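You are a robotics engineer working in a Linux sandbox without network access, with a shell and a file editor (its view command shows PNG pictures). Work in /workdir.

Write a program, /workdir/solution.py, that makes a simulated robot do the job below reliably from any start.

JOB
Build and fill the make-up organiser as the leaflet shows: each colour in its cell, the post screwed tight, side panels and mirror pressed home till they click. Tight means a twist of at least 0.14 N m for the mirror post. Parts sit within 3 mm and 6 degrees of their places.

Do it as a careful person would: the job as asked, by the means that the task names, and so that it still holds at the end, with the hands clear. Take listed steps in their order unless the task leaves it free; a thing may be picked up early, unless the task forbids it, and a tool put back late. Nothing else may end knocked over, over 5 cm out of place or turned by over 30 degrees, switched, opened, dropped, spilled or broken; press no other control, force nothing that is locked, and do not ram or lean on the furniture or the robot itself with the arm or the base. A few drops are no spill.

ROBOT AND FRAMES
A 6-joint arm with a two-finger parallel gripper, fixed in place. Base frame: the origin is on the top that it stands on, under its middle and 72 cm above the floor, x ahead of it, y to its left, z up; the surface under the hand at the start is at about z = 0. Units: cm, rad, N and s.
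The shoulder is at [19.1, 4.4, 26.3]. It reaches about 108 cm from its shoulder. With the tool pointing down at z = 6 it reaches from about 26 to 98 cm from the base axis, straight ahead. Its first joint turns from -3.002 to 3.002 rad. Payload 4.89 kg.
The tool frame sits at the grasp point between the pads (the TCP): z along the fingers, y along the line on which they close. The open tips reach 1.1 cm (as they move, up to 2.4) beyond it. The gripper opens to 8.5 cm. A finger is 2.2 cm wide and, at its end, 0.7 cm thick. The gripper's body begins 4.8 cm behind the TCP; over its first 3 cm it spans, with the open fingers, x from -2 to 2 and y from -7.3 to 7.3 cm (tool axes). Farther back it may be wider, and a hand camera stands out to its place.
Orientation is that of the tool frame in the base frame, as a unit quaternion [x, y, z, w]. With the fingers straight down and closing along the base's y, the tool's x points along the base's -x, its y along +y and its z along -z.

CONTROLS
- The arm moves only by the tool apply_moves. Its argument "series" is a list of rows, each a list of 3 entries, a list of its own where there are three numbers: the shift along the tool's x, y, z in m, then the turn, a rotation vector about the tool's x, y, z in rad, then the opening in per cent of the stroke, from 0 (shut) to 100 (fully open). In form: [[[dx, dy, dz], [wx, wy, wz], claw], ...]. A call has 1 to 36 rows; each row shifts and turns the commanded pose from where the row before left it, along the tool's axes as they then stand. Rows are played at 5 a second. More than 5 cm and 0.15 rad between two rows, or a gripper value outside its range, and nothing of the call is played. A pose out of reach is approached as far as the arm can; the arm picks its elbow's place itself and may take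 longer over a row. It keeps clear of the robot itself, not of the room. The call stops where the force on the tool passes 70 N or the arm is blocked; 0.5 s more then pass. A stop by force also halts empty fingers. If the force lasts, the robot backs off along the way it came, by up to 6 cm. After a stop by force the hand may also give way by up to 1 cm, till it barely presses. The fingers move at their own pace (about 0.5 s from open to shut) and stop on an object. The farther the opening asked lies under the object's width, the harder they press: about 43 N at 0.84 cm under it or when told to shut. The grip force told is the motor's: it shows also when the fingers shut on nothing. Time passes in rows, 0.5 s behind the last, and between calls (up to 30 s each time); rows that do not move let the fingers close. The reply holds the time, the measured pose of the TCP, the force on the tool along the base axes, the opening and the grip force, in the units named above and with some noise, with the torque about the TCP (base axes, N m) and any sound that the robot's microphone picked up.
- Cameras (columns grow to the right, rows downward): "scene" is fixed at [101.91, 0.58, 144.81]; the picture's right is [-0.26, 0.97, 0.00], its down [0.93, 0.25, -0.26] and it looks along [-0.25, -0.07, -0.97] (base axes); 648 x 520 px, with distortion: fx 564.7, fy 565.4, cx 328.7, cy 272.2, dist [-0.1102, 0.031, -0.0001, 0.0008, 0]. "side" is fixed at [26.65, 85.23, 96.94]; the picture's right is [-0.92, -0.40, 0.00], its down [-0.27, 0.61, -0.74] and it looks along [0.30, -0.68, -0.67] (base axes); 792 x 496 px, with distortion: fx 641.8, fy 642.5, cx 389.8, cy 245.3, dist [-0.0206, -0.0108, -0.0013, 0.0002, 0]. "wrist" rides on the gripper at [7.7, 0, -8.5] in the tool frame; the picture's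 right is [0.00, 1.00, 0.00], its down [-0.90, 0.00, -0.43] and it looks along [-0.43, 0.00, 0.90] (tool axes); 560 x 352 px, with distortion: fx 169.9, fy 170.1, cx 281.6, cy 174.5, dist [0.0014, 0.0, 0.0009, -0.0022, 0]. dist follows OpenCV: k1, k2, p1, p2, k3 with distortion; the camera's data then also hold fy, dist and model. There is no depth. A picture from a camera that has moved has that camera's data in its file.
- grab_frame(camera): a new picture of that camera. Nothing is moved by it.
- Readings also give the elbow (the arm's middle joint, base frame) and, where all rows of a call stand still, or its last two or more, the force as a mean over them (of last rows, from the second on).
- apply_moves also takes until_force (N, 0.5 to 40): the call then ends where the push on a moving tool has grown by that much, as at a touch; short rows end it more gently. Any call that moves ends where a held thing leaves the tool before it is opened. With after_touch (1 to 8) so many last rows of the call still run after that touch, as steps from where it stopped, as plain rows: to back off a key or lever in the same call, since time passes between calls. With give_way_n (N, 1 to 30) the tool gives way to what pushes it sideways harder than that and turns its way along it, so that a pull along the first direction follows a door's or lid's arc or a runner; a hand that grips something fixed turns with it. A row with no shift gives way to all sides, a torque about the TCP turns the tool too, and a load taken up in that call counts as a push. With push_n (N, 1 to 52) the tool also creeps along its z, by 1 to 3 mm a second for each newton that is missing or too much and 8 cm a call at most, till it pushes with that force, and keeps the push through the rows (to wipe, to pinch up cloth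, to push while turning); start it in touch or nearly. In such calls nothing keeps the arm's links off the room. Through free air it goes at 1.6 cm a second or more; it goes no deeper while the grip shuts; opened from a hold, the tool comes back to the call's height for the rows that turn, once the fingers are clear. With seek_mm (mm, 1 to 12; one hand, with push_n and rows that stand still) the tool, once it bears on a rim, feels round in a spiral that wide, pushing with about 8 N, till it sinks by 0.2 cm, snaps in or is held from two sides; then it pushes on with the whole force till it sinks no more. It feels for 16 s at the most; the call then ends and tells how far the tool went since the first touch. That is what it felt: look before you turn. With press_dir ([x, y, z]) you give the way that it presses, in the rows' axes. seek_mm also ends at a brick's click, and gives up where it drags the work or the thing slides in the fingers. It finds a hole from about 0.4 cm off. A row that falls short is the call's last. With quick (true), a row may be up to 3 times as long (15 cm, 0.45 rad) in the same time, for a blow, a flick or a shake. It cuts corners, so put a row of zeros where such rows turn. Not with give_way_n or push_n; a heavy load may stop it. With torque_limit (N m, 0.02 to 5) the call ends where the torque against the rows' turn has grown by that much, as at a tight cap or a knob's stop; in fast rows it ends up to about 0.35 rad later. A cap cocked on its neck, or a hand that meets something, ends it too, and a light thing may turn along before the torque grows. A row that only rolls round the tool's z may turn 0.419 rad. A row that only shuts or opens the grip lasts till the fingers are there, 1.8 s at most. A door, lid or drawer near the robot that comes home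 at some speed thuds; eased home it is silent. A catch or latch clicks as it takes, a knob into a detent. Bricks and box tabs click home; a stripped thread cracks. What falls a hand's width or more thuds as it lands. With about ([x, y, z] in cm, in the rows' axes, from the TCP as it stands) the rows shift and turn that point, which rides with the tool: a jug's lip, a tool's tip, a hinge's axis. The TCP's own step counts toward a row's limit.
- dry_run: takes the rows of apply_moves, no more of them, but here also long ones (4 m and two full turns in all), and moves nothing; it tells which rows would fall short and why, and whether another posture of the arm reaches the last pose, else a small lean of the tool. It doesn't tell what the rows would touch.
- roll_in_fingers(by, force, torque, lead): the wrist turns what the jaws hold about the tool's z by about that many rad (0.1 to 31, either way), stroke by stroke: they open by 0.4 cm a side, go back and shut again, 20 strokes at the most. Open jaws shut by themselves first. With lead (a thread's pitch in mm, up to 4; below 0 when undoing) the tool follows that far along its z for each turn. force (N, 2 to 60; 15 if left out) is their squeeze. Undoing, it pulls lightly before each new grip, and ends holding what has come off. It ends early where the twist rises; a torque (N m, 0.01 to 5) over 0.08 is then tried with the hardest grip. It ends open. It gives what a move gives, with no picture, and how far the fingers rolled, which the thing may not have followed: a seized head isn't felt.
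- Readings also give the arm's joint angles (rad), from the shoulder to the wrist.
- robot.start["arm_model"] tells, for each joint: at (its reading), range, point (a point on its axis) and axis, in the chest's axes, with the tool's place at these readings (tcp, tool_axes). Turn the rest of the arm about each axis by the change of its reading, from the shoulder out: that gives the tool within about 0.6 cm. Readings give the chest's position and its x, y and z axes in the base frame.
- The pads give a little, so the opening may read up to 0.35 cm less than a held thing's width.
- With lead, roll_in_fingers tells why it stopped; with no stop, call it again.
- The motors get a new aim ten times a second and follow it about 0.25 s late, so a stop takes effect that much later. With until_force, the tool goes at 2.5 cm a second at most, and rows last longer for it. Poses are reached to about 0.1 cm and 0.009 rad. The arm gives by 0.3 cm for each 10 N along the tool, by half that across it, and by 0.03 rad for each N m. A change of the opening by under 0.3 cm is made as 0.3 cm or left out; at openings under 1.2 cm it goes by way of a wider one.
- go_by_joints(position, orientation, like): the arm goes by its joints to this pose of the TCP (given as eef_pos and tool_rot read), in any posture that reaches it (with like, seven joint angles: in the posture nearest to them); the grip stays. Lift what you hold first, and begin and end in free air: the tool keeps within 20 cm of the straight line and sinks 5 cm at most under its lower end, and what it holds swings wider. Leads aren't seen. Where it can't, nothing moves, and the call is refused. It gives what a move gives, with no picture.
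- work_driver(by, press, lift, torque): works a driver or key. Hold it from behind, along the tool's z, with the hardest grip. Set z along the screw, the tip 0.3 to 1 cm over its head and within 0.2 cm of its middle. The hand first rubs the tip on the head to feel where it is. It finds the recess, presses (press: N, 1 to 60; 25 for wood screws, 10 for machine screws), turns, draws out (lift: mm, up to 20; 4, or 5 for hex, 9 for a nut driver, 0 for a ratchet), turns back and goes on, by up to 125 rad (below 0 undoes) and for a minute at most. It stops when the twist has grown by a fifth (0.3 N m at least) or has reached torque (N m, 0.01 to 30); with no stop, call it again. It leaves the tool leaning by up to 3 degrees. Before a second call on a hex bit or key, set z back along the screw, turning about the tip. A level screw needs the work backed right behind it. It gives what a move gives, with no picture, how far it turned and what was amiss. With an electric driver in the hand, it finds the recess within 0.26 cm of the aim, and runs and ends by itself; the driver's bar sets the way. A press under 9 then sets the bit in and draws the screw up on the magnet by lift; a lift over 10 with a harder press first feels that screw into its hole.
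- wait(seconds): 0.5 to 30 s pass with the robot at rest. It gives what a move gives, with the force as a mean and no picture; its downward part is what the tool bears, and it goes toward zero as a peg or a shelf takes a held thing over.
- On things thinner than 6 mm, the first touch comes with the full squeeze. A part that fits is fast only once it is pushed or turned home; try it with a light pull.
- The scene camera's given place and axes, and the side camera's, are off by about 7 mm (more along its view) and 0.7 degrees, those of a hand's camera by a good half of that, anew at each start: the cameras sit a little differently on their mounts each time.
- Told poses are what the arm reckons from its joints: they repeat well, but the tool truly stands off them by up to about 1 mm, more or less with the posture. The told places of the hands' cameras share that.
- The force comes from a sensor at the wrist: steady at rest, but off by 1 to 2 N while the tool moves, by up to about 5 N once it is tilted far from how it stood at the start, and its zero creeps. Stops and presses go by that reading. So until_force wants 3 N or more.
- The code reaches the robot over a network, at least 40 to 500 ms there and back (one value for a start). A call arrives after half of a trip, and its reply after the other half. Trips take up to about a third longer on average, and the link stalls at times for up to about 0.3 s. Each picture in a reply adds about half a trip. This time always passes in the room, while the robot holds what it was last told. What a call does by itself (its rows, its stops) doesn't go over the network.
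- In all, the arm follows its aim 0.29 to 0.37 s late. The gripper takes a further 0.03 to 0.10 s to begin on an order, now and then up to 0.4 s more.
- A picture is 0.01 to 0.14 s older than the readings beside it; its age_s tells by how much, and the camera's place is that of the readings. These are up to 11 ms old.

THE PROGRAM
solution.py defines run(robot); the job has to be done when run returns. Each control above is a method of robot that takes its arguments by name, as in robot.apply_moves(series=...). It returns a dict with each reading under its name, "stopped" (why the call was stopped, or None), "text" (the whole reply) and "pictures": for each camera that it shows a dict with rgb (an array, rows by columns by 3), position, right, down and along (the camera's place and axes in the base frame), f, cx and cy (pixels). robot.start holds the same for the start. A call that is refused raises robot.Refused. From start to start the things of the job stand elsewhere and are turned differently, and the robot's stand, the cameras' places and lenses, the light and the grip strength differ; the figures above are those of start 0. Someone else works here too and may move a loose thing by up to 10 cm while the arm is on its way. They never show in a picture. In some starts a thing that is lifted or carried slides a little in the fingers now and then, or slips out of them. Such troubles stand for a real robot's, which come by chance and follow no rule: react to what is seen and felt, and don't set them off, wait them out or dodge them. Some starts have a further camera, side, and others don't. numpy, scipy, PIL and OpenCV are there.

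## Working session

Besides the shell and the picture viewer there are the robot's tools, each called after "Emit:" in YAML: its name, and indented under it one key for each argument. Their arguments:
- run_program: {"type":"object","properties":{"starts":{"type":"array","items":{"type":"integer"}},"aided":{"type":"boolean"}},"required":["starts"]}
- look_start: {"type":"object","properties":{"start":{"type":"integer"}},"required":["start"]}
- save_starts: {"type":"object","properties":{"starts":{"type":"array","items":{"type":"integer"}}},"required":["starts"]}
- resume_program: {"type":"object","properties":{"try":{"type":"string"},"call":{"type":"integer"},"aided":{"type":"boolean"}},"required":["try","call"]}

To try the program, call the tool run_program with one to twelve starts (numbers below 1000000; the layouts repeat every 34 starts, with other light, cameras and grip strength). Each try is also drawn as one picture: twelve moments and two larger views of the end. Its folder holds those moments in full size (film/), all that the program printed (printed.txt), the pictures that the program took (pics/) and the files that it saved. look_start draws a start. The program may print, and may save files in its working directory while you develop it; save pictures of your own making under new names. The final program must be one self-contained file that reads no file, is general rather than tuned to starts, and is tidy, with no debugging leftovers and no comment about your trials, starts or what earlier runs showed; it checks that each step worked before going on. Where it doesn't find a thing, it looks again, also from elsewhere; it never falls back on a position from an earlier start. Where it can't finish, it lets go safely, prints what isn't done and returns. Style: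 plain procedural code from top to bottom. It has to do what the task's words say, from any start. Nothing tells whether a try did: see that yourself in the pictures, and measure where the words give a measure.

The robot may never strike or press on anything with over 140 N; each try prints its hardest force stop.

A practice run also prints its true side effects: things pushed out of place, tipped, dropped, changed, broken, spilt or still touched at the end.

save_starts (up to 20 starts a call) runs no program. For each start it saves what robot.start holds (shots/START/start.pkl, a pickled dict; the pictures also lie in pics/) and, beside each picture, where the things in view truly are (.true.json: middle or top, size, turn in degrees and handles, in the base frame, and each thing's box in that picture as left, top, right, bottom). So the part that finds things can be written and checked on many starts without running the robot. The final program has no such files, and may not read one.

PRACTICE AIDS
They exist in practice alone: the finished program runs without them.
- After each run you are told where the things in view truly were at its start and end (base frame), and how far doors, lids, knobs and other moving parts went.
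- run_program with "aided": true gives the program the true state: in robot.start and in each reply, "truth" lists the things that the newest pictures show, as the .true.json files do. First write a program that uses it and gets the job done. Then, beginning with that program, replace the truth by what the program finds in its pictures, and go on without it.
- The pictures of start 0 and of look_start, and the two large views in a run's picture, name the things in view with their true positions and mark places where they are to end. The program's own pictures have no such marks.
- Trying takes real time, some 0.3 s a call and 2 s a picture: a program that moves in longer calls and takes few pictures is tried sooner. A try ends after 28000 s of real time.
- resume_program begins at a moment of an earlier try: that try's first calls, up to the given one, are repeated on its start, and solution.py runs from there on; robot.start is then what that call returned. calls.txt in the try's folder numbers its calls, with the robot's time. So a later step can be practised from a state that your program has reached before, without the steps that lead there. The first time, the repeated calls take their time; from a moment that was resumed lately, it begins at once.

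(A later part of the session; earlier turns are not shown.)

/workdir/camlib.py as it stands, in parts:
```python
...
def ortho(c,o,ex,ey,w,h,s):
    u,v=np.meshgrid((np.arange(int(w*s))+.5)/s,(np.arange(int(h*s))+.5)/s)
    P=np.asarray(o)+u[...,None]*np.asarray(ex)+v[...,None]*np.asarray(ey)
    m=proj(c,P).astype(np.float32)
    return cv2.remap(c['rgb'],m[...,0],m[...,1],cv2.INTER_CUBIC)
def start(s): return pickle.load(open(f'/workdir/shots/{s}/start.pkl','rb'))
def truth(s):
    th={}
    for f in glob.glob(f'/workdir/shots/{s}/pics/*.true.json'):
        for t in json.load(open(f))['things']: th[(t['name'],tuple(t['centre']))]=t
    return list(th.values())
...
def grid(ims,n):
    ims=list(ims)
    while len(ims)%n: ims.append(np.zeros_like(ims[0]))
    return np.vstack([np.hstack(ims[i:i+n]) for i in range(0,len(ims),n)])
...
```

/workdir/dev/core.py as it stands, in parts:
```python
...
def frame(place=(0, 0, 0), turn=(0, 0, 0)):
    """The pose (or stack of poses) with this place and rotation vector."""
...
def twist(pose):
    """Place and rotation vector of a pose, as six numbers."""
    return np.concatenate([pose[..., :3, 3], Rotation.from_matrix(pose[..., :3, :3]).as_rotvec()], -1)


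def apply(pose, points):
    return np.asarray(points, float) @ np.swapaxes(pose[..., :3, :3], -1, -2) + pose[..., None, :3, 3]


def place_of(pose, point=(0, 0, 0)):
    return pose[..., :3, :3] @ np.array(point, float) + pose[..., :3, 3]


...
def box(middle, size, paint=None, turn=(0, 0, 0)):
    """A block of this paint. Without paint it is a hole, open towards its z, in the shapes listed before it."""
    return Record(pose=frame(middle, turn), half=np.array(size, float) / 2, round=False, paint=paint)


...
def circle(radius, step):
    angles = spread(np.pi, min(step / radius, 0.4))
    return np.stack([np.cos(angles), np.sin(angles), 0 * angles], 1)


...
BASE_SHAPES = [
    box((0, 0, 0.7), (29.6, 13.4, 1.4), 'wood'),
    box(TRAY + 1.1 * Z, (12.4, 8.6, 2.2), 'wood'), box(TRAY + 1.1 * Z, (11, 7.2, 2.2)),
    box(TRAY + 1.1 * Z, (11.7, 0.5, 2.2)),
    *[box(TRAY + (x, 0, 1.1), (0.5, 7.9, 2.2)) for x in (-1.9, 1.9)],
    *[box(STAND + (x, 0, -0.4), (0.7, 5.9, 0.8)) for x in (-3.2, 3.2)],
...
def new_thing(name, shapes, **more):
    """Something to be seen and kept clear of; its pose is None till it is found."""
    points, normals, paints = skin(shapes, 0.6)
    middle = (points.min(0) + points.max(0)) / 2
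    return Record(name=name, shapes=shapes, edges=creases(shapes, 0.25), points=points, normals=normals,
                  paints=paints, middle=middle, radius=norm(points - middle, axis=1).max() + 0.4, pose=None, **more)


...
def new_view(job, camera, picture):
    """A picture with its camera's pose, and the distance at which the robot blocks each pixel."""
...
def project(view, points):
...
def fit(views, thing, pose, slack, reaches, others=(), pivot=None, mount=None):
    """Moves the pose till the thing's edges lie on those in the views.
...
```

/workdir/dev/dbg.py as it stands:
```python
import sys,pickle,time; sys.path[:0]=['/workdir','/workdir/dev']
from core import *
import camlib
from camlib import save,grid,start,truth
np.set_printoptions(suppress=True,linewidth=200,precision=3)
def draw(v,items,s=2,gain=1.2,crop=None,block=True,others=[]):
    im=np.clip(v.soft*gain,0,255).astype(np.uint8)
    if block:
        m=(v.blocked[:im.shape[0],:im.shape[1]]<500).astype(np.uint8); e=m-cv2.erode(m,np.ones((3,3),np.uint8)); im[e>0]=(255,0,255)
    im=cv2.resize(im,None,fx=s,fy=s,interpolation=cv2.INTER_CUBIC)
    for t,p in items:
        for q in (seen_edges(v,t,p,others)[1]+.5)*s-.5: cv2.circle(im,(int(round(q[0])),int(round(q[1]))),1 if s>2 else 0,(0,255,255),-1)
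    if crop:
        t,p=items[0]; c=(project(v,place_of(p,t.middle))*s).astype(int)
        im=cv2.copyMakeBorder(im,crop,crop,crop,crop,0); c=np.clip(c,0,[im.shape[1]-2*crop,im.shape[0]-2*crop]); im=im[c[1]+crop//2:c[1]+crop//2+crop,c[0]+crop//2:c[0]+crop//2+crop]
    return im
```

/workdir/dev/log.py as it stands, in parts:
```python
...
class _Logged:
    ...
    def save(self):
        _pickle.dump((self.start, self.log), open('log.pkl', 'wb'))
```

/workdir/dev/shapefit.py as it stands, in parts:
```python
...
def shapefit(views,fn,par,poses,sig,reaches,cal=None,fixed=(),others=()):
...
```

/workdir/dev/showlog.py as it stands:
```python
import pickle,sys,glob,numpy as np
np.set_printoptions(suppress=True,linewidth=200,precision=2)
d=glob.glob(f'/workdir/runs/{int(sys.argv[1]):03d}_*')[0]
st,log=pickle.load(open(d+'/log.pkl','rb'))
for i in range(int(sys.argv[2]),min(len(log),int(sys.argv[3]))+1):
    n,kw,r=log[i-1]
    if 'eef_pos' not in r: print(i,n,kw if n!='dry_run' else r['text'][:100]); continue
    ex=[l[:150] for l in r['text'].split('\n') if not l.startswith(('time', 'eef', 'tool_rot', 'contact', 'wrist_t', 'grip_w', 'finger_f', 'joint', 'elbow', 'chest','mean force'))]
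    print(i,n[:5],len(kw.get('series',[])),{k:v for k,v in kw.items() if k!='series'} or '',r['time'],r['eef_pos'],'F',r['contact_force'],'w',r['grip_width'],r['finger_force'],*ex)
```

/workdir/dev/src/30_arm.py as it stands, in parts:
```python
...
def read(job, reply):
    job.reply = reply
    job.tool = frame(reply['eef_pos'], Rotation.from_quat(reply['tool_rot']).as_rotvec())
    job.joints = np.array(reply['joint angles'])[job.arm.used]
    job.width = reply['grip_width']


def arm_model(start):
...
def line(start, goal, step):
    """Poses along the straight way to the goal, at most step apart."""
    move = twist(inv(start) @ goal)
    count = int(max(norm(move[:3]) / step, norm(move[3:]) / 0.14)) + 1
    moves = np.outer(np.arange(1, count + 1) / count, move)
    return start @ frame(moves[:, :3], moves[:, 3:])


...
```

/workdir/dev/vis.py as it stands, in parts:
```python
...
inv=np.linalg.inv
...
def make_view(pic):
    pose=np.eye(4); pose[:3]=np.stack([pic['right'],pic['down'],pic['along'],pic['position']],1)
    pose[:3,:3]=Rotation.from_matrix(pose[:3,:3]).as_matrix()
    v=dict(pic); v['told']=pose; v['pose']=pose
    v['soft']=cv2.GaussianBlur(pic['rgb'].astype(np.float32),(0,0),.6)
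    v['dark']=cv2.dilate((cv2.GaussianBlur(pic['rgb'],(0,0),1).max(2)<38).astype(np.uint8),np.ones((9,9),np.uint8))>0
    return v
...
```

```bash
cd /workdir && cat >> dev/dbg.py <<'EOF'
import glob
def load(run):
    d=glob.glob(f'/workdir/runs/{run:03d}_*')[0]
    st,log=pickle.load(open(d+'/log.pkl','rb'))
    job=Record(arm=arm_model(st),mounts=dict(wrist=np.eye(4),scene=np.eye(4)),things={},held=None); read(job,st); V={}
    for i,(n,kw,r) in enumerate(log,1):
        if 'eef_pos' in r: read(job,r)
        elif n=='grab_frame': V[i]=new_view(job,kw['camera'],r['pictures'][kw['camera']])
    return job,V,log
def zoomv(v,x0,y0,w,h,s,gain=1.2): return cv2.resize(np.clip(v.soft[y0:y0+h,x0:x0+w]*gain,0,255).astype(np.uint8),None,fx=s,fy=s,interpolation=cv2.INTER_CUBIC)
def label(im,t): im=im.copy(); cv2.putText(im,str(t),(4,16),0,.55,(255,255,255),1); return im
EOF
cat > dev/t4.py <<'EOF'
from dbg import *
job,V,log=load(8); print(list(V))
ks=[k for k in V]
sel=[29,31,64,66,102,104,140,142,210,212,241,243,258,283,519,521,536,558,560,577]
sel=[min(ks,key=lambda k:abs(k-s)) for s in sel]
save('/tmp/a.png',grid([label(zoomv(V[k],180,90,200,220,1.6),k) for k in sel],5))
EOF
python dev/t4.py
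```

```text
[2, 4, 6, 8, 10, 12, 29, 31, 46, 48, 50, 64, 66, 81, 83, 85, 102, 104, 119, 121, 123, 140, 142, 158, 160, 162, 178, 180, 189, 191, 193, 210, 212, 227, 229, 231, 241, 243, 258, 267, 269, 271, 283, 285, 294, 296, 298, 315, 317, 325, 327, 329, 344, 346, 361, 363, 365, 382, 384, 399, 401, 403, 412, 414, 429, 431, 433, 445, 447, 462, 464, 466, 483, 485, 500, 502, 504, 518, 520, 537, 539, 541, 558, 560, 577]
```

View /tmp/a.png

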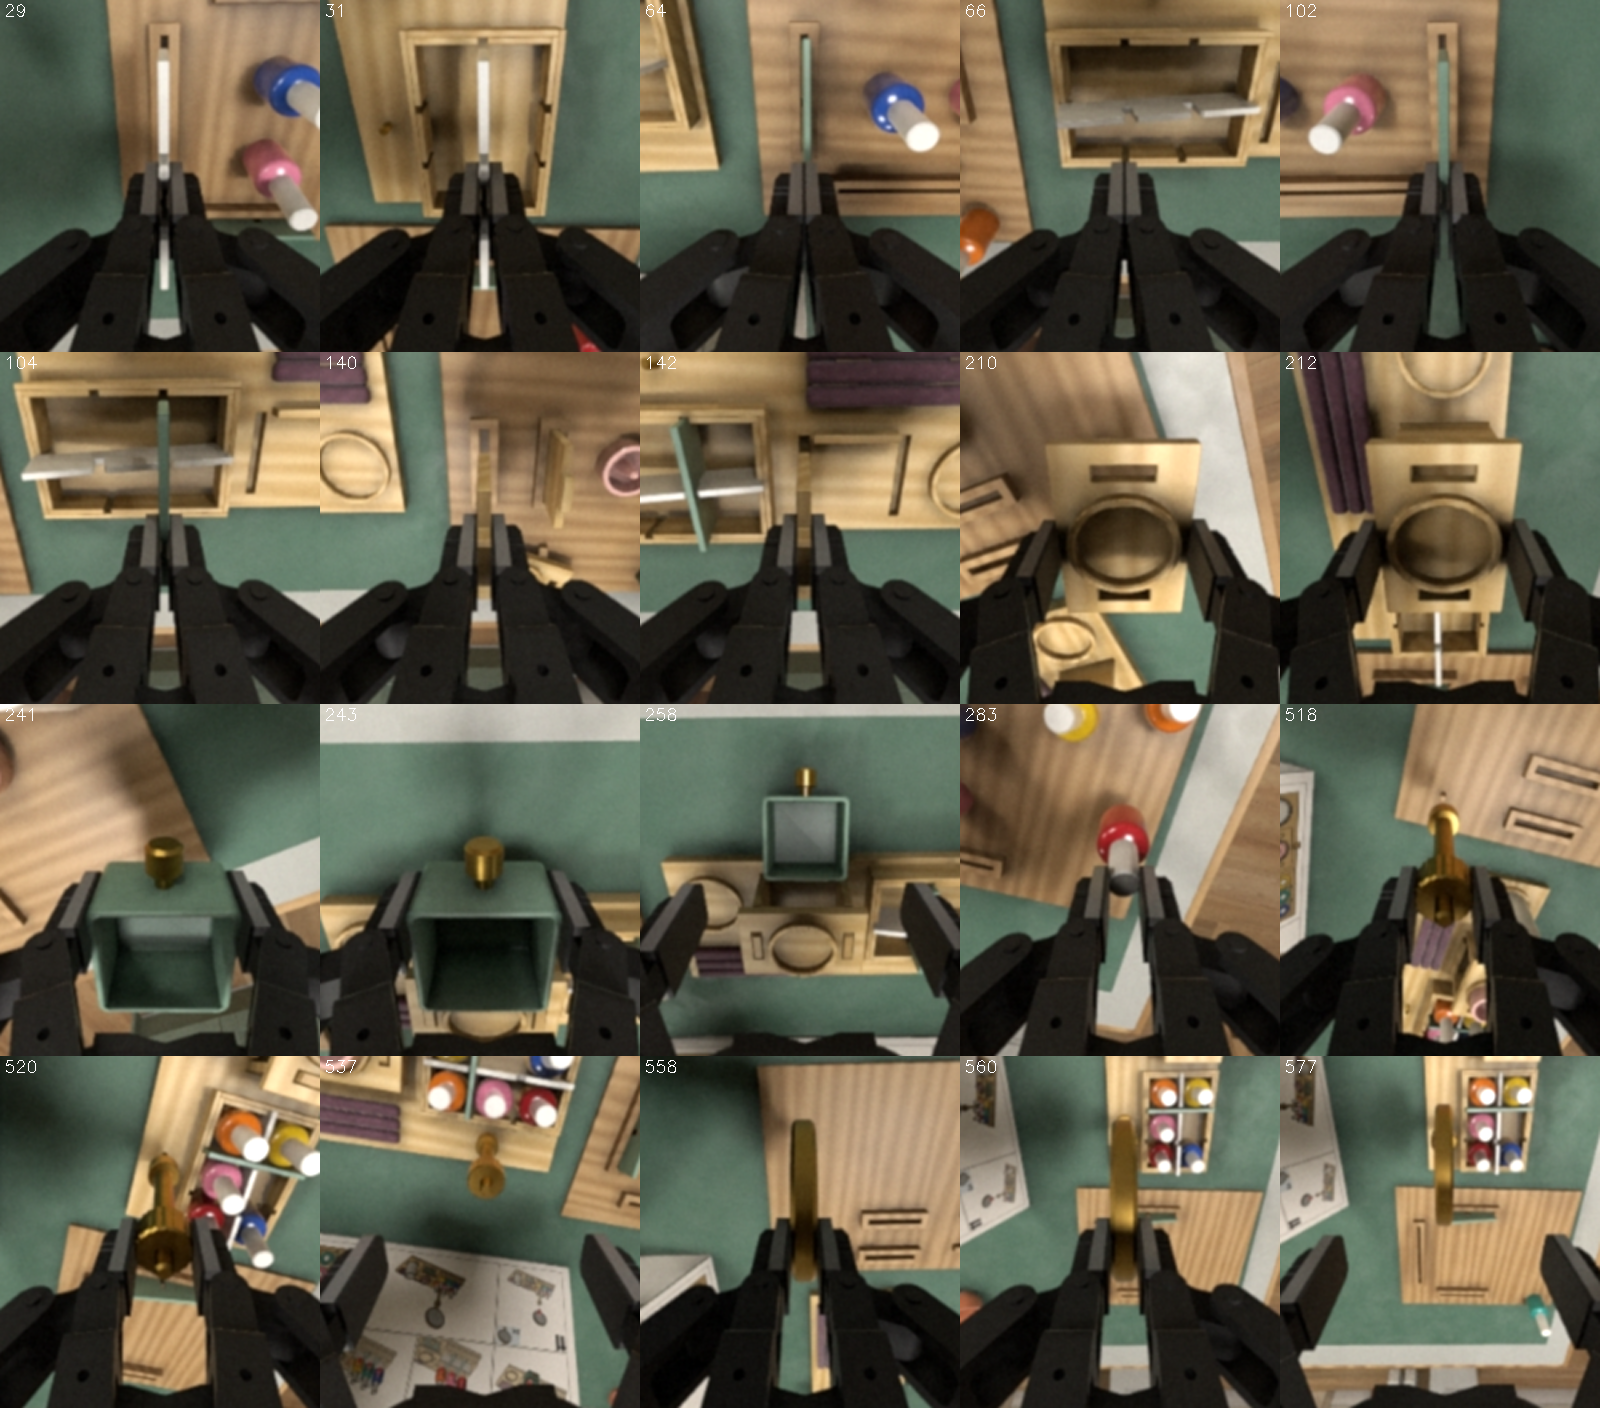

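```bash
cd /workdir && python dev/showlog.py 8 553 553 | cut -c1-100; cat > dev/t5.py <<'EOF'
from dbg import *
st,log=pickle.load(open('/workdir/runs/008_start9/log.pkl','rb')); print(log[552][2]['joint angles'])
ims=[]
for s in (9,2,11,12,27,7):
    th=truth(s); b=[t for t in th if t['name']=='organiser base'][0]; B=frame(b['centre'][:2]+[0],np.radians(b['yaw'])*Z)
    c=start(s)['pictures']['scene']
    im=camlib.ortho(c,place_of(B,(-65,50,0)),B[:3,0],-B[:3,1],130,80,6).copy()
    for u in range(-60,61,10):
        for v in range(-30,50,10): cv2.circle(im,((u+65)*6,(50-v)*6),2,(255,0,0) if u and v else (0,0,255),-1)
    ims.append(label(im,s))
save('/tmp/a.png',grid(ims,2))
for s in range(34):
    if s==20: continue
    th=truth(s); b=[t for t in th if t['name']=='organiser base'][0]; B=frame(b['centre'][:2]+[0],np.radians(b['yaw'])*Z)
    g=lambda n:sorted([np.round(place_of(inv(B),t['centre'])[:2],1).tolist() for t in th if t['name']==n])
    L=[t for t in th if t['name']=='long divider'][0]; LP=frame(L['centre'],np.radians(L['yaw'])*Z)
    S=[t for t in th if t['name']=='side panel']; S.sort(key=lambda t:place_of(inv(B),t['centre'])[0]); SP=frame(S[0]['centre'],np.radians(S[0]['yaw'])*Z)
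    h=lambda P,n:sorted([np.round(place_of(inv(P),t['centre'])[:2],1).tolist() for t in th if t['name']==n])
    print(s,g('long divider'),round(L['yaw']-b['yaw']),h(LP,'short divider'),g('side panel')[0],round(S[0]['yaw']-b['yaw']),h(SP,'side panel')[1],h(SP,'ring dish'))
EOF
python dev/t5.py
```

```text
553 apply 5 {'until_force': 6} 748.1 [29.7, 6.39, 13.19] F [-1.4, 0.1, 0.3] w 2.44 0.0 out of reach,
[-0.312, -0.414, 0.0, 2.775, 2.367, 1.571, 0.487]
0 [[-30.4, 7.0]] 2 [[-8.5, -7.5], [8.5, -7.5]] [21.4, -1.1] 4 [5.0, 0.0] [[10.7, -0.0]]
1 [[-30.2, 9.3]] 1 [[-8.5, -7.5], [8.6, -7.4]] [21.3, -2.1] 2 [5.0, -0.0] [[10.7, -0.0]]
2 [[-29.8, 7.2]] 0 [[-8.6, -7.4], [8.6, -7.6]] [20.9, -1.8] 1 [5.0, -0.0] [[10.7, -0.0]]
3 [[-30.3, 8.2]] 1 [[-8.5, -7.4], [8.5, -7.5]] [21.1, -2.1] 0 [5.0, -0.1] [[10.7, 0.0]]
4 [[-29.4, 7.8]] -5 [[-8.6, -7.4], [8.5, -7.5]] [21.4, -2.5] 0 [5.1, 0.0] [[10.7, 0.0]]
5 [[-30.5, 8.0]] 0 [[-8.5, -7.5], [8.5, -7.5]] [21.4, -2.5] 0 [5.1, 0.0] [[10.7, 0.0]]
6 [[-30.5, 8.1]] 0 [[-8.5, -7.5], [8.6, -7.6]] [21.4, -2.5] 0 [5.1, 0.0] [[10.7, 0.0]]
7 [[-29.1, 7.3]] 1 [[-8.5, -7.5], [8.6, -7.6]] [22.8, -1.7] 2 [5.0, -0.0] [[10.7, 0.0]]
8 [[-30.5, 8.0]] 0 [[-8.5, -7.5], [8.5, -7.5]] [21.4, -2.5] 0 [5.1, 0.0] [[10.7, 0.0]]
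9 [[-29.9, 8.7]] -2 [[-8.4, -7.6], [8.6, -7.5]] [21.4, -2.5] 0 [5.1, 0.0] [[10.7, 0.0]]
10 [[-30.5, 8.0]] 0 [[-8.5, -7.5], [8.5, -7.5]] [21.4, -2.5] 0 [5.1, 0.0] [[10.7, 0.0]]
11 [[-30.2, 7.7]] -4 [[-8.6, -7.4], [8.4, -7.6]] [21.6, -2.5] 0 [4.9, 0.0] [[10.6, 0.0]]
12 [[-29.9, 7.6]] 1 [[-8.5, -7.5], [8.5, -7.5]] [21.8, -2.0] 0 [5.0, -0.0] [[10.7, -0.0]]
13 [[-30.3, 9.3]] 3 [[-8.4, -7.6], [8.6, -7.5]] [20.9, -1.6] 0 [4.9, 0.0] [[10.6, 0.0]]
14 [[-29.7, 8.9]] -3 [[-8.5, -7.6], [8.5, -7.6]] [21.4, -2.5] 0 [5.1, 0.0] [[10.7, 0.0]]
15 [[-30.5, 8.0]] 0 [[-8.6, -7.6], [8.5, -7.5]] [21.5, -2.5] 0 [4.9, 0.0] [[10.7, 0.1]]
16 [[-30.4, 9.3]] -1 [[-8.4, -7.6], [8.5, -7.4]] [21.4, -2.5] 0 [5.1, 0.0] [[10.7, 0.0]]
17 [[-29.8, 7.8]] -1 [[-8.6, -7.4], [8.5, -7.5]] [21.4, -2.5] 0 [5.1, 0.0] [[10.7, 0.0]]
18 [[-30.1, 9.1]] 2 [[-8.5, -7.4], [8.5, -7.5]] [21.4, -2.5] 0 [5.1, 0.0] [[10.7, 0.0]]
19 [[-29.7, 9.2]] -3 [[-8.5, -7.6], [8.6, -7.5]] [21.5, -2.5] 0 [4.9, 0.0] [[10.7, 0.1]]
21 [[-30.5, 8.0]] 0 [[-8.5, -7.5], [8.5, -7.5]] [21.8, -2.1] 1 [5.0, -0.0] [[10.7, 0.0]]
22 [[-30.3, 7.7]] 0 [[-8.5, -7.5], [8.6, -7.4]] [21.4, -2.5] 0 [5.1, 0.0] [[10.7, 0.0]]
23 [[-30.5, 8.0]] 0 [[-8.6, -7.6], [8.5, -7.5]] [21.5, -2.5] 0 [4.9, 0.0] [[10.7, 0.1]]
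24 [[-31.4, 8.1]] 5 [[-8.6, -7.5], [8.4, -7.6]] [21.4, -2.5] 0 [5.1, 0.0] [[10.7, 0.0]]
25 [[-29.4, 7.9]] 1 [[-8.5, -7.6], [8.5, -7.5]] [22.0, -3.0] 1 [4.9, -0.1] [[10.7, -0.1]]
26 [[-29.6, 8.0]] 1 [[-8.5, -7.6], [8.5, -7.5]] [21.4, -2.5] 0 [5.1, 0.0] [[10.7, 0.0]]
27 [[-28.5, 7.6]] -1 [[-8.5, -7.5], [8.5, -7.5]] [22.4, -3.0] -1 [4.9, 0.0] [[10.7, 0.1]]
28 [[-29.9, 8.4]] -5 [[-8.6, -7.6], [8.5, -7.5]] [21.4, -2.5] 0 [5.1, 0.0] [[10.7, 0.0]]
29 [[-31.0, 8.0]] 4 [[-8.6, -7.5], [8.5, -7.6]] [21.5, -2.5] 0 [5.0, -0.1] [[10.7, -0.1]]
30 [[-30.5, 7.8]] -2 [[-8.4, -7.6], [8.5, -7.4]] [21.4, -2.5] 0 [5.1, 0.0] [[10.7, 0.0]]
31 [[-29.7, 7.4]] -4 [[-8.5, -7.5], [8.5, -7.6]] [21.4, -2.5] 0 [5.1, 0.0] [[10.7, 0.0]]
32 [[-29.5, 9.3]] -3 [[-8.5, -7.5], [8.5, -7.5]] [21.7, -3.1] -1 [5.1, 0.0] [[10.7, 0.0]]
33 [[-30.5, 8.0]] 0 [[-8.5, -7.5], [8.5, -7.5]] [21.4, -2.5] 0 [5.1, 0.0] [[10.7, 0.0]]
```

View /tmp/a.png

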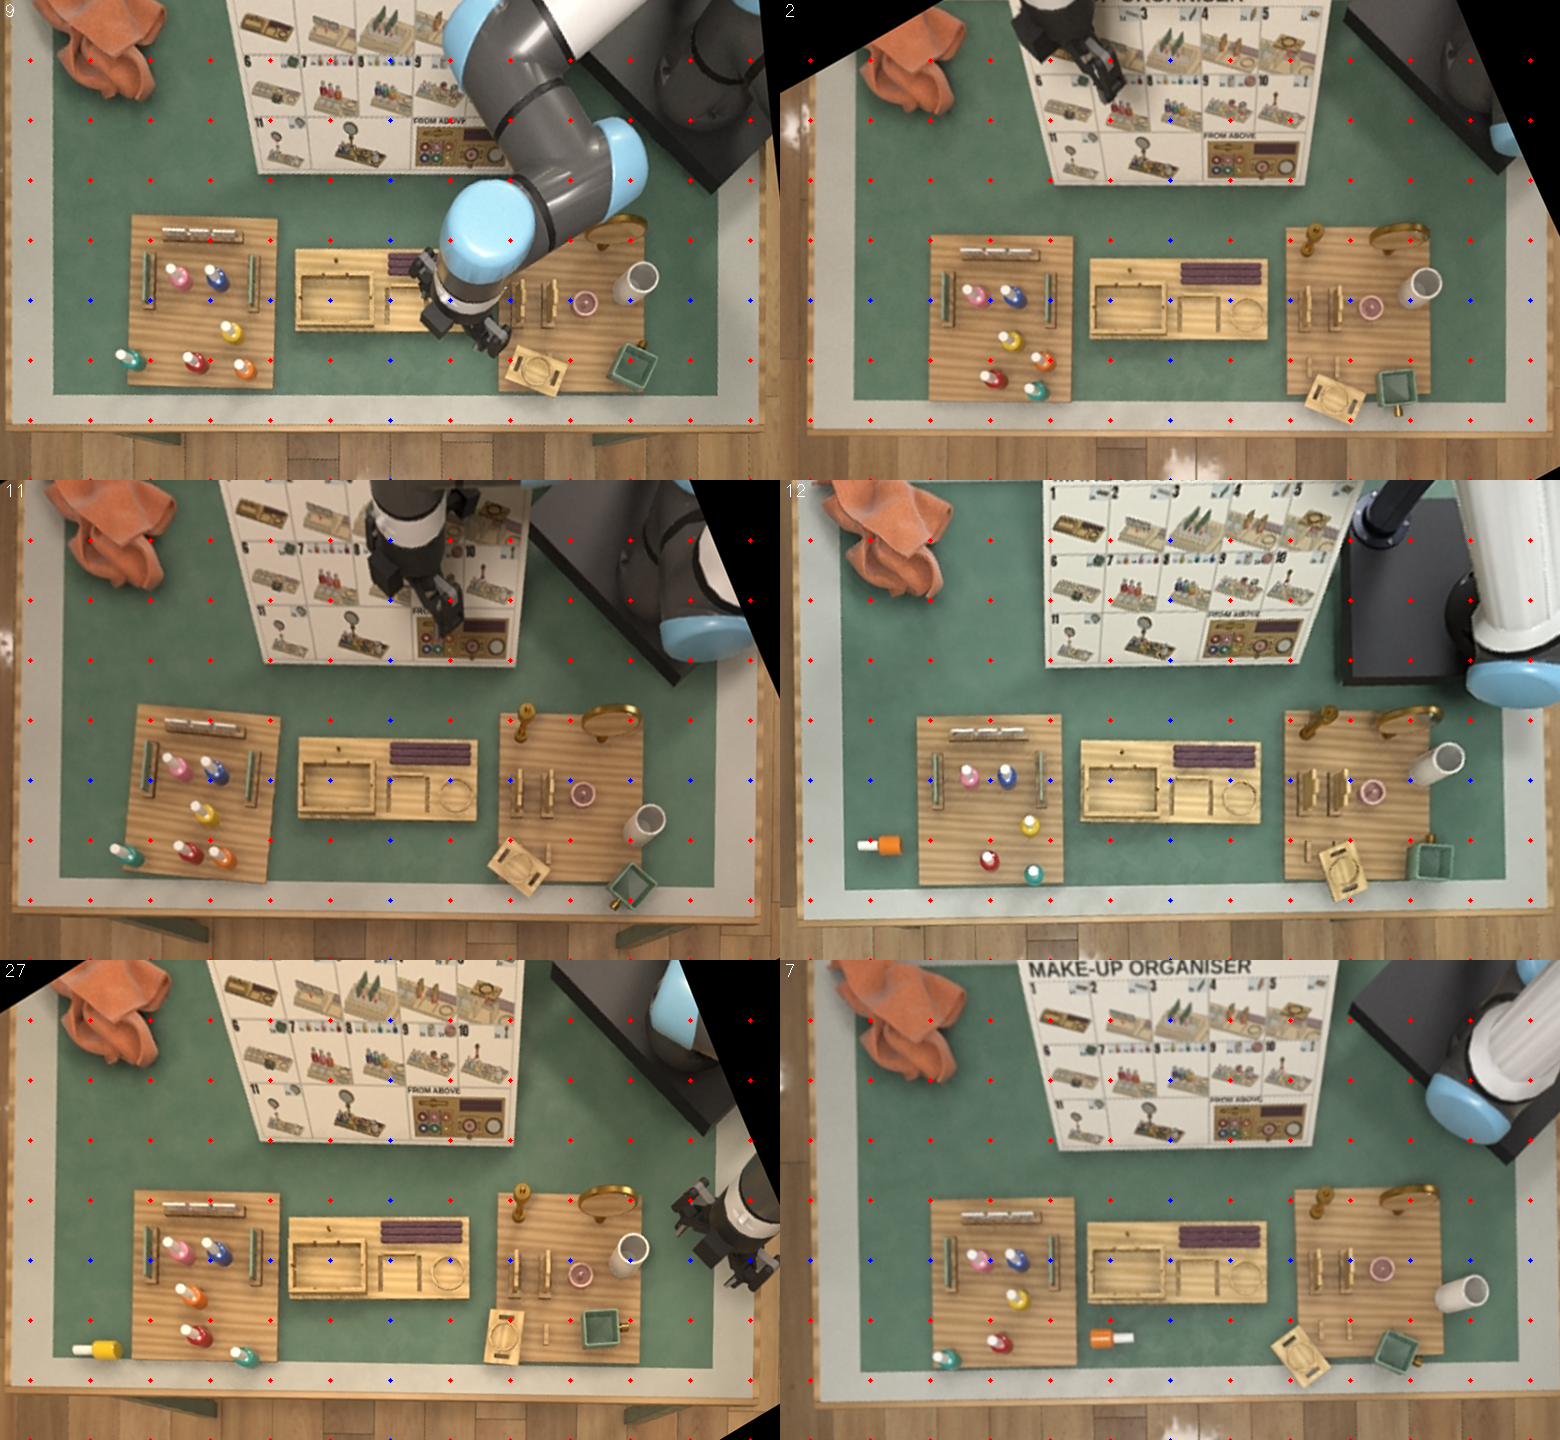

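```bash
cd /workdir && cat > dev/t6.py <<'EOF'
from dbg import *
job,V,log=load(8); base=new_thing('base',BASE_SHAPES)
B,sh=fit([V[k] for k in(2,4,6,8)],base,frame((60.1,-13.4,0),np.radians(135)*Z),[1,1,.001,.1,.1,.1],[8,6,4,3,2,2],mount=job.mounts['wrist'])
print(twist(B),sh,twist(job.mounts['wrist']))
for v in V.values(): v.pose=v.told@job.mounts['wrist']
pickle.dump((job.mounts,B),open('/tmp/cal8.pkl','wb'))
def orth(v,P,u0,u1,v0,v1,z,s):
    u,w=np.meshgrid(np.arange(u0,u1,1/s)+.5/s,np.arange(v1,v0,-1/s)-.5/s); m=project(v,apply(P,np.stack([u,w,0*u+z],-1).reshape(-1,3))).reshape(u.shape+(2,)).astype(np.float32)
    im=np.clip(cv2.remap(v.soft,m,None,cv2.INTER_CUBIC)*1.2,0,255).astype(np.uint8)
    for a in range(int(np.ceil(u0)),int(u1)+1): x=int((a-u0)*s); cv2.line(im,(x,0),(x,8),(255,255,255)); cv2.putText(im,str(a),(x-8,22),0,.4,(255,255,255))
    for a in range(int(np.ceil(v0)),int(v1)+1): y=int((v1-a)*s); cv2.line(im,(0,y),(8,y),(255,255,255)); cv2.putText(im,str(a),(10,y+4),0,.4,(255,255,255))
    return im
if __name__=='__main__':
    L=frame((75.036,-40.675,0),np.radians(133.3)*Z)@frame(-12*Y); R=B@frame((30.5,-2.7,0))
    ims=[orth(V[k],L,-13,13,-2,15,1.8,30) for k in (296,329)]+[orth(V[k],R,-13,13,-3,14,1.8,30) for k in(502,558)]+[orth(V[k],R,-13,13,-15,2,1.6,30) for k in(229,466)]
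    save('/tmp/a.png',grid(ims,2))
EOF
python dev/t6.py
```

```text
[ 60.084 -13.42    0.     -0.001  -0.002   2.355] 0.85629404 [ 0.047  0.229  0.078 -0.005 -0.005  0.007]
```

View /tmp/a.png

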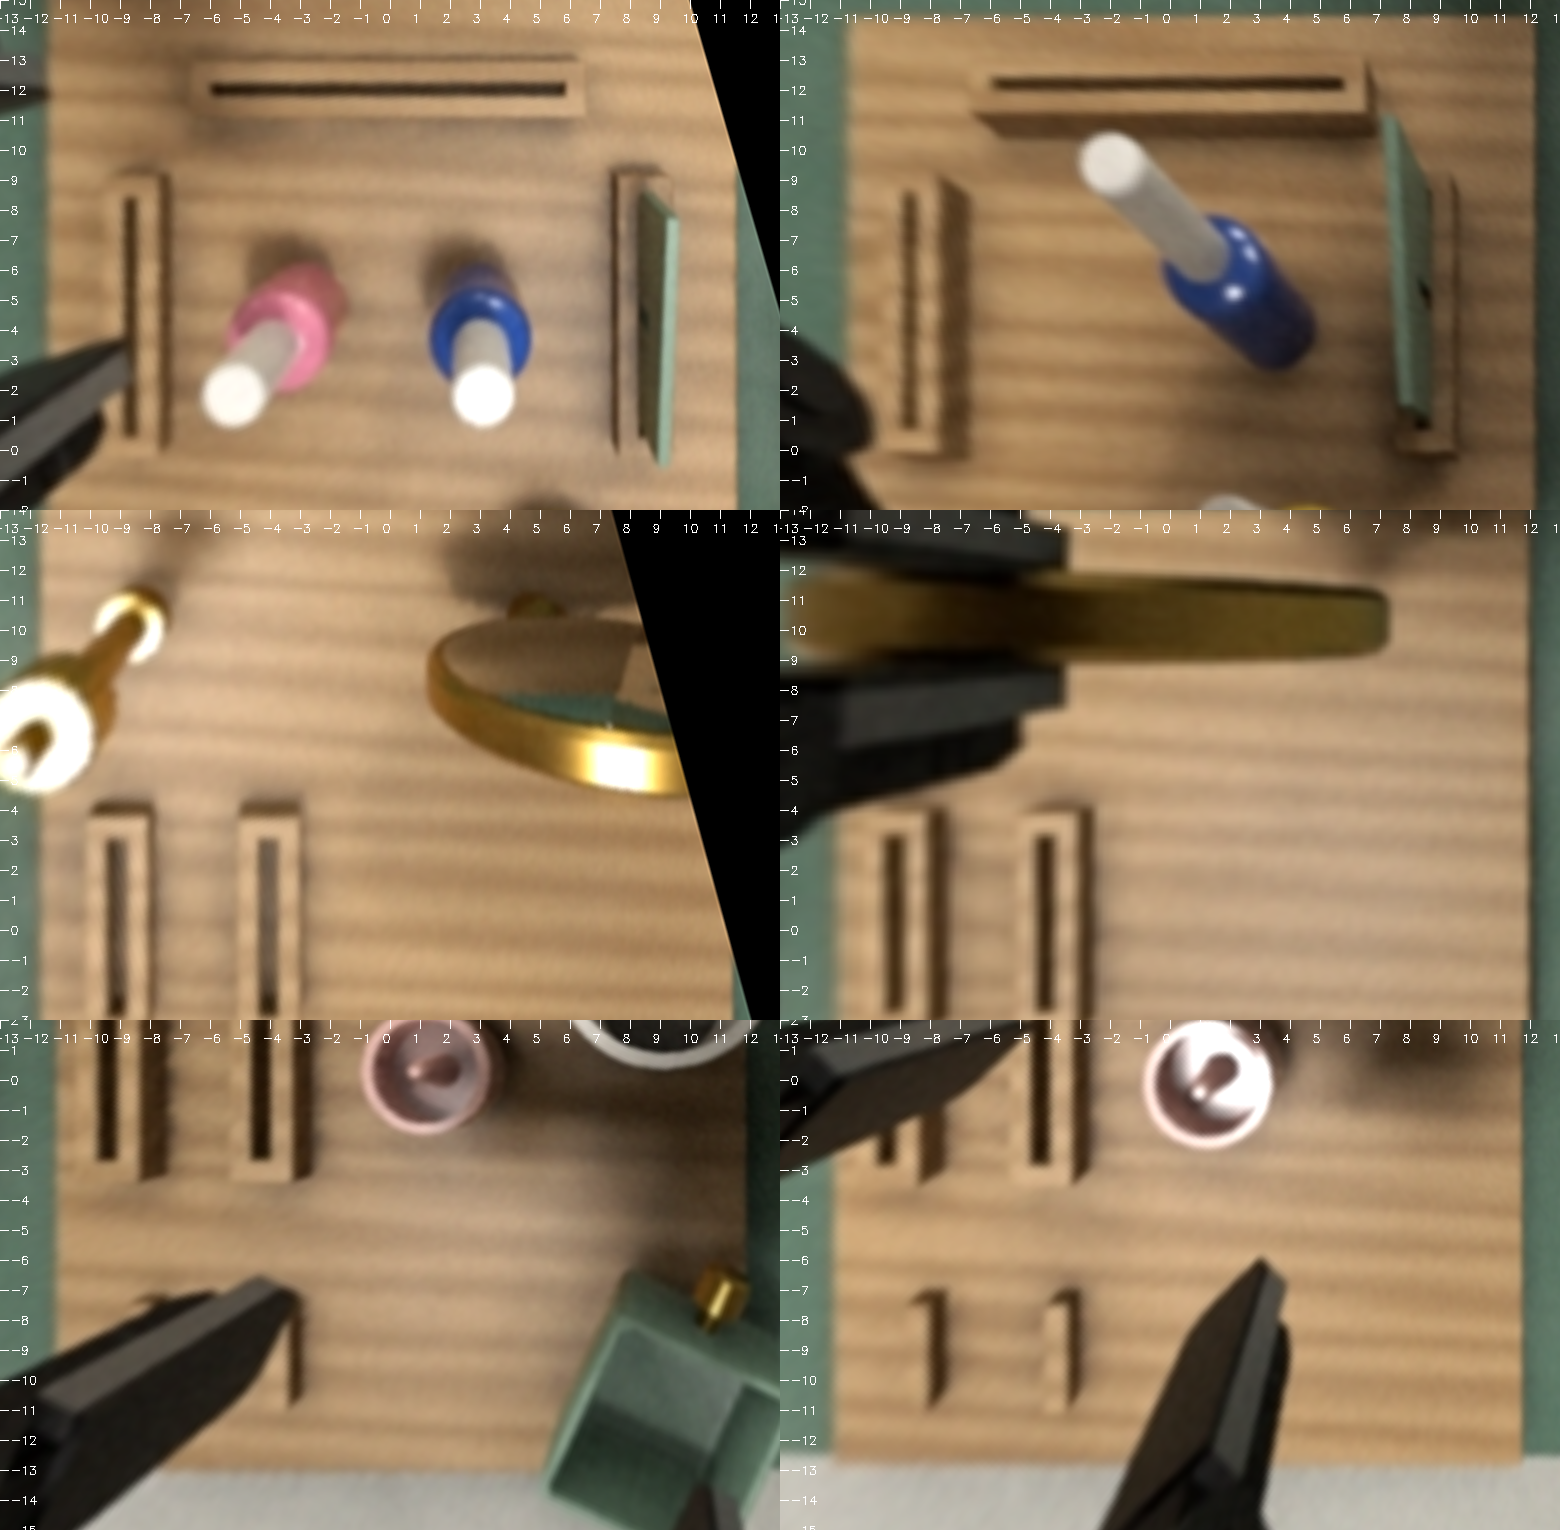

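```bash
cd /workdir/dev && cat shapefit.py && cat > geo6.py <<'EOF'
from shapefit import *
st,log=pickle.load(open('/workdir/runs/008_start9/log.pkl','rb'))
mounts,B=pickle.load(open('/tmp/cal8.pkl','rb'))
V={i:make_view(r['pictures']['wrist']) for i,(n,kw,r) in enumerate(log,1) if n=='grab_frame'}
for v in V.values(): v['pose']=v['told']@mounts['wrist']
FL=[1,1,1e-4,1e-5,1e-5,.1]
L=frame((75.036,-40.675,0),(0,0,np.radians(133.3)))@frame((0,-12,0)); R=B@frame((30.5,-2.7,0))
par=dict(L=24,W=26.6,H=.8,ly=12,ll=13.1,hw=1.8,hh=1.2,sl=11.8,sw=.55,sx=8.5,sy=4.5,s2=9.2,s3=8.)
def f(L,W,H,ly,ll,hw,hh,sl,sw,sx,sy,s2,s3):
    z=H+hh/2
    return [box((0,0,H/2),(L,W,H)),box((0,ly,z),(ll,hw,hh)),box((0,ly,z),(sl,sw,hh),True),box((-sx,sy,z),(hw,s2,hh)),box((-sx,sy,z),(sw,s3,hh),True),box((sx,sy,z),(hw,s2,hh))]
poses=[L]; shapefit([V[k] for k in(269,271,283,296,298,315,327,329,344,363,365,382,401,403,412,577)],f,par,poses,FL,[5,4,3,2,2,2,1.5,1.5]); print(inv(L)@poses[0])
par=dict(L=24,W=28.3,H=.8,x1=-9,x2=-4,y=.2,hl=7.2,hw=2,hh=1.2,sl=6,sw=.75,r1=-8.3,r2=-3.7,ry=-9.3,rl=3.6,rw=.8,rh=.8)
def f(L,W,H,x1,x2,y,hl,hw,hh,sl,sw,r1,r2,ry,rl,rw,rh):
    z=H+hh/2
    return [box((0,0,H/2),(L,W,H))]+[b for x in(x1,x2) for b in(box((x,y,z),(hw,hl,hh)),box((x,y,z),(sw,sl,hh),True))]+[box((x,ry,H+rh/2),(rw,rl,rh)) for x in(r1,r2)]
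poses=[R]; shapefit([V[k] for k in(229,231,241,431,433,445,464,466,483,502,504,518,539,541,558)],f,par,poses,FL,[5,4,3,2,2,2,1.5,1.5]); print(inv(R)@poses[0])
EOF
python geo6.py
```

```text
import sys; sys.path[:0]=['/workdir','/workdir/dev']
from vis import *
from camlib import pickle,save,grid
import re
np.set_printoptions(suppress=True,precision=3,linewidth=160)
def shapefit(views,fn,par,poses,sig,reaches,cal=None,fixed=(),others=()):
    names=[k for k in par if k not in fixed]
    for reach in reaches:
        m=model(fn(**par)); obs=[]
        for v in views:
            for j,P in enumerate(poses):
                p,n1,n2,tag,uv,n=seen_edges(v,m,P)
                eye=v['pose'][:3,3]
                ok=np.ones(len(p),bool)
                for om,oP in list(others)+[(m,Q) for i,Q in enumerate(poses) if i!=j]:
                    q=apply(inv(oP)@P,p); e=apply(inv(oP),eye); d=np.linalg.norm(q-e,axis=1)
                    if len(q): ok&=first_hit(om['shapes'],e,(q-e)/d[:,None])>d-.1
                p,tag,uv,n=p[ok],tag[ok],uv[ok],n[ok]
                if len(p)<5: continue
                ks=np.array([int(re.match(r'\d+',t).group()) for t in tag]); loc=np.zeros_like(p)
                for k in set(ks): s=m['shapes'][k]; loc[ks==k]=apply(inv(s['pose']),p[ks==k])/s['half']
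                off,w=find_steps(v,uv,n,reach); obs.append((v,j,ks,loc,n,uv+off[:,None]*n,w))
        def pts(sh,ks,loc):
            H=np.array([s['half'] for s in sh])[ks]; T=np.array([s['pose'] for s in sh])[ks]
            return np.einsum('nij,nj->ni',T[:,:3,:3],loc*H)+T[:,:3,3]
        for it in range(3):
            sh=fn(**par); shs=[fn(**{**par,k:par[k]+1e-4}) for k in names]; K=len(names)
            N=K+6*len(poses)+6; A=np.zeros((N,N)); b=np.zeros(N); allr=[]
            for v,j,ks,loc,n,goal,w in obs:
                P=poses[j]; p=pts(sh,ks,loc); res=lambda q,c=None:((goal-project(v,q,c))*n).sum(1)
                r=res(apply(P,p)); J=np.zeros((len(p),N))
                for i in range(K): J[:,i]=(r-res(apply(P,pts(shs[i],ks,loc))))/1e-4
                for i in range(6):
                    e=np.zeros(6); e[i]=1e-4; D=frame(e[:3],e[3:])
                    J[:,K+6*j+i]=(r-res(apply(P@D,p)))/1e-4
                    if cal is not None: J[:,N-6+i]=(r-res(apply(P,p),v['pose']@D))/1e-4
                ww=w/(1+(r/max(.35,reach/4))**2)**2; A+=J.T@(J*ww[:,None]); b+=J.T@(r*ww); allr.append(r[w>.5])
            s=np.concatenate([[.2]*K]+[sig]*len(poses)+[[1,1,1,.1,.1,.1]]); A+=np.diag(1/s**2); x=np.linalg.solve(A,b)
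            for i,k in enumerate(names): par[k]+=x[i]
            for j in range(len(poses)): poses[j]=poses[j]@frame(x[K+6*j:K+6*j+3],x[K+6*j+3:K+6*j+6])
            if cal is not None:
                cal[:]=cal@frame(x[-6:-3],x[-3:])
                for v in views: v['pose']=v['told']@cal
    sd=.5*np.sqrt(np.diag(inv(A)))
    print('median',np.median(np.abs(np.concatenate(allr))).round(3),' '.join(f'{k}={par[k]:.3f}({sd[i]:.3f})' for i,k in enumerate(names)))
    for P in poses: print('  pose',P[:3,3],Rotation.from_matrix(P[:3,:3]).as_euler('ZYX',degrees=True))
    return model(fn(**par))
median 0.177 L=23.910(0.006) W=26.086(0.015) H=0.830(0.006) ly=12.155(0.007) ll=13.092(0.012) hw=1.829(0.004) hh=1.126(0.006) sl=11.705(0.018) sw=0.450(0.003) sx=8.508(0.003) sy=4.644(0.008) s2=9.270(0.010) s3=7.929(0.024)
  pose [ 83.859 -32.353   0.   ] [133.336   0.      0.   ]
[[ 1.    -0.001  0.     0.006]
 [ 0.001  1.    -0.    -0.128]
 [-0.     0.     1.     0.   ]
 [ 0.     0.     0.     1.   ]]
median 0.162 L=23.866(0.007) W=27.922(0.009) H=0.884(0.005) x1=-9.038(0.006) x2=-4.033(0.005) y=0.024(0.006) hl=7.248(0.010) hw=2.045(0.006) hh=1.067(0.007) sl=5.894(0.018) sw=0.639(0.005) r1=-8.357(0.012) r2=-3.748(0.009) ry=-9.595(0.017) rl=3.559(0.028) rw=0.707(0.012) rh=0.704(0.014)
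  pose [40.277  9.886 -0.002] [134.91    0.012  -0.11 ]
[[ 1.    -0.    -0.    -0.01 ]
 [ 0.     1.    -0.     0.275]
 [ 0.     0.     1.     0.   ]
 [ 0.     0.     0.     1.   ]]
```

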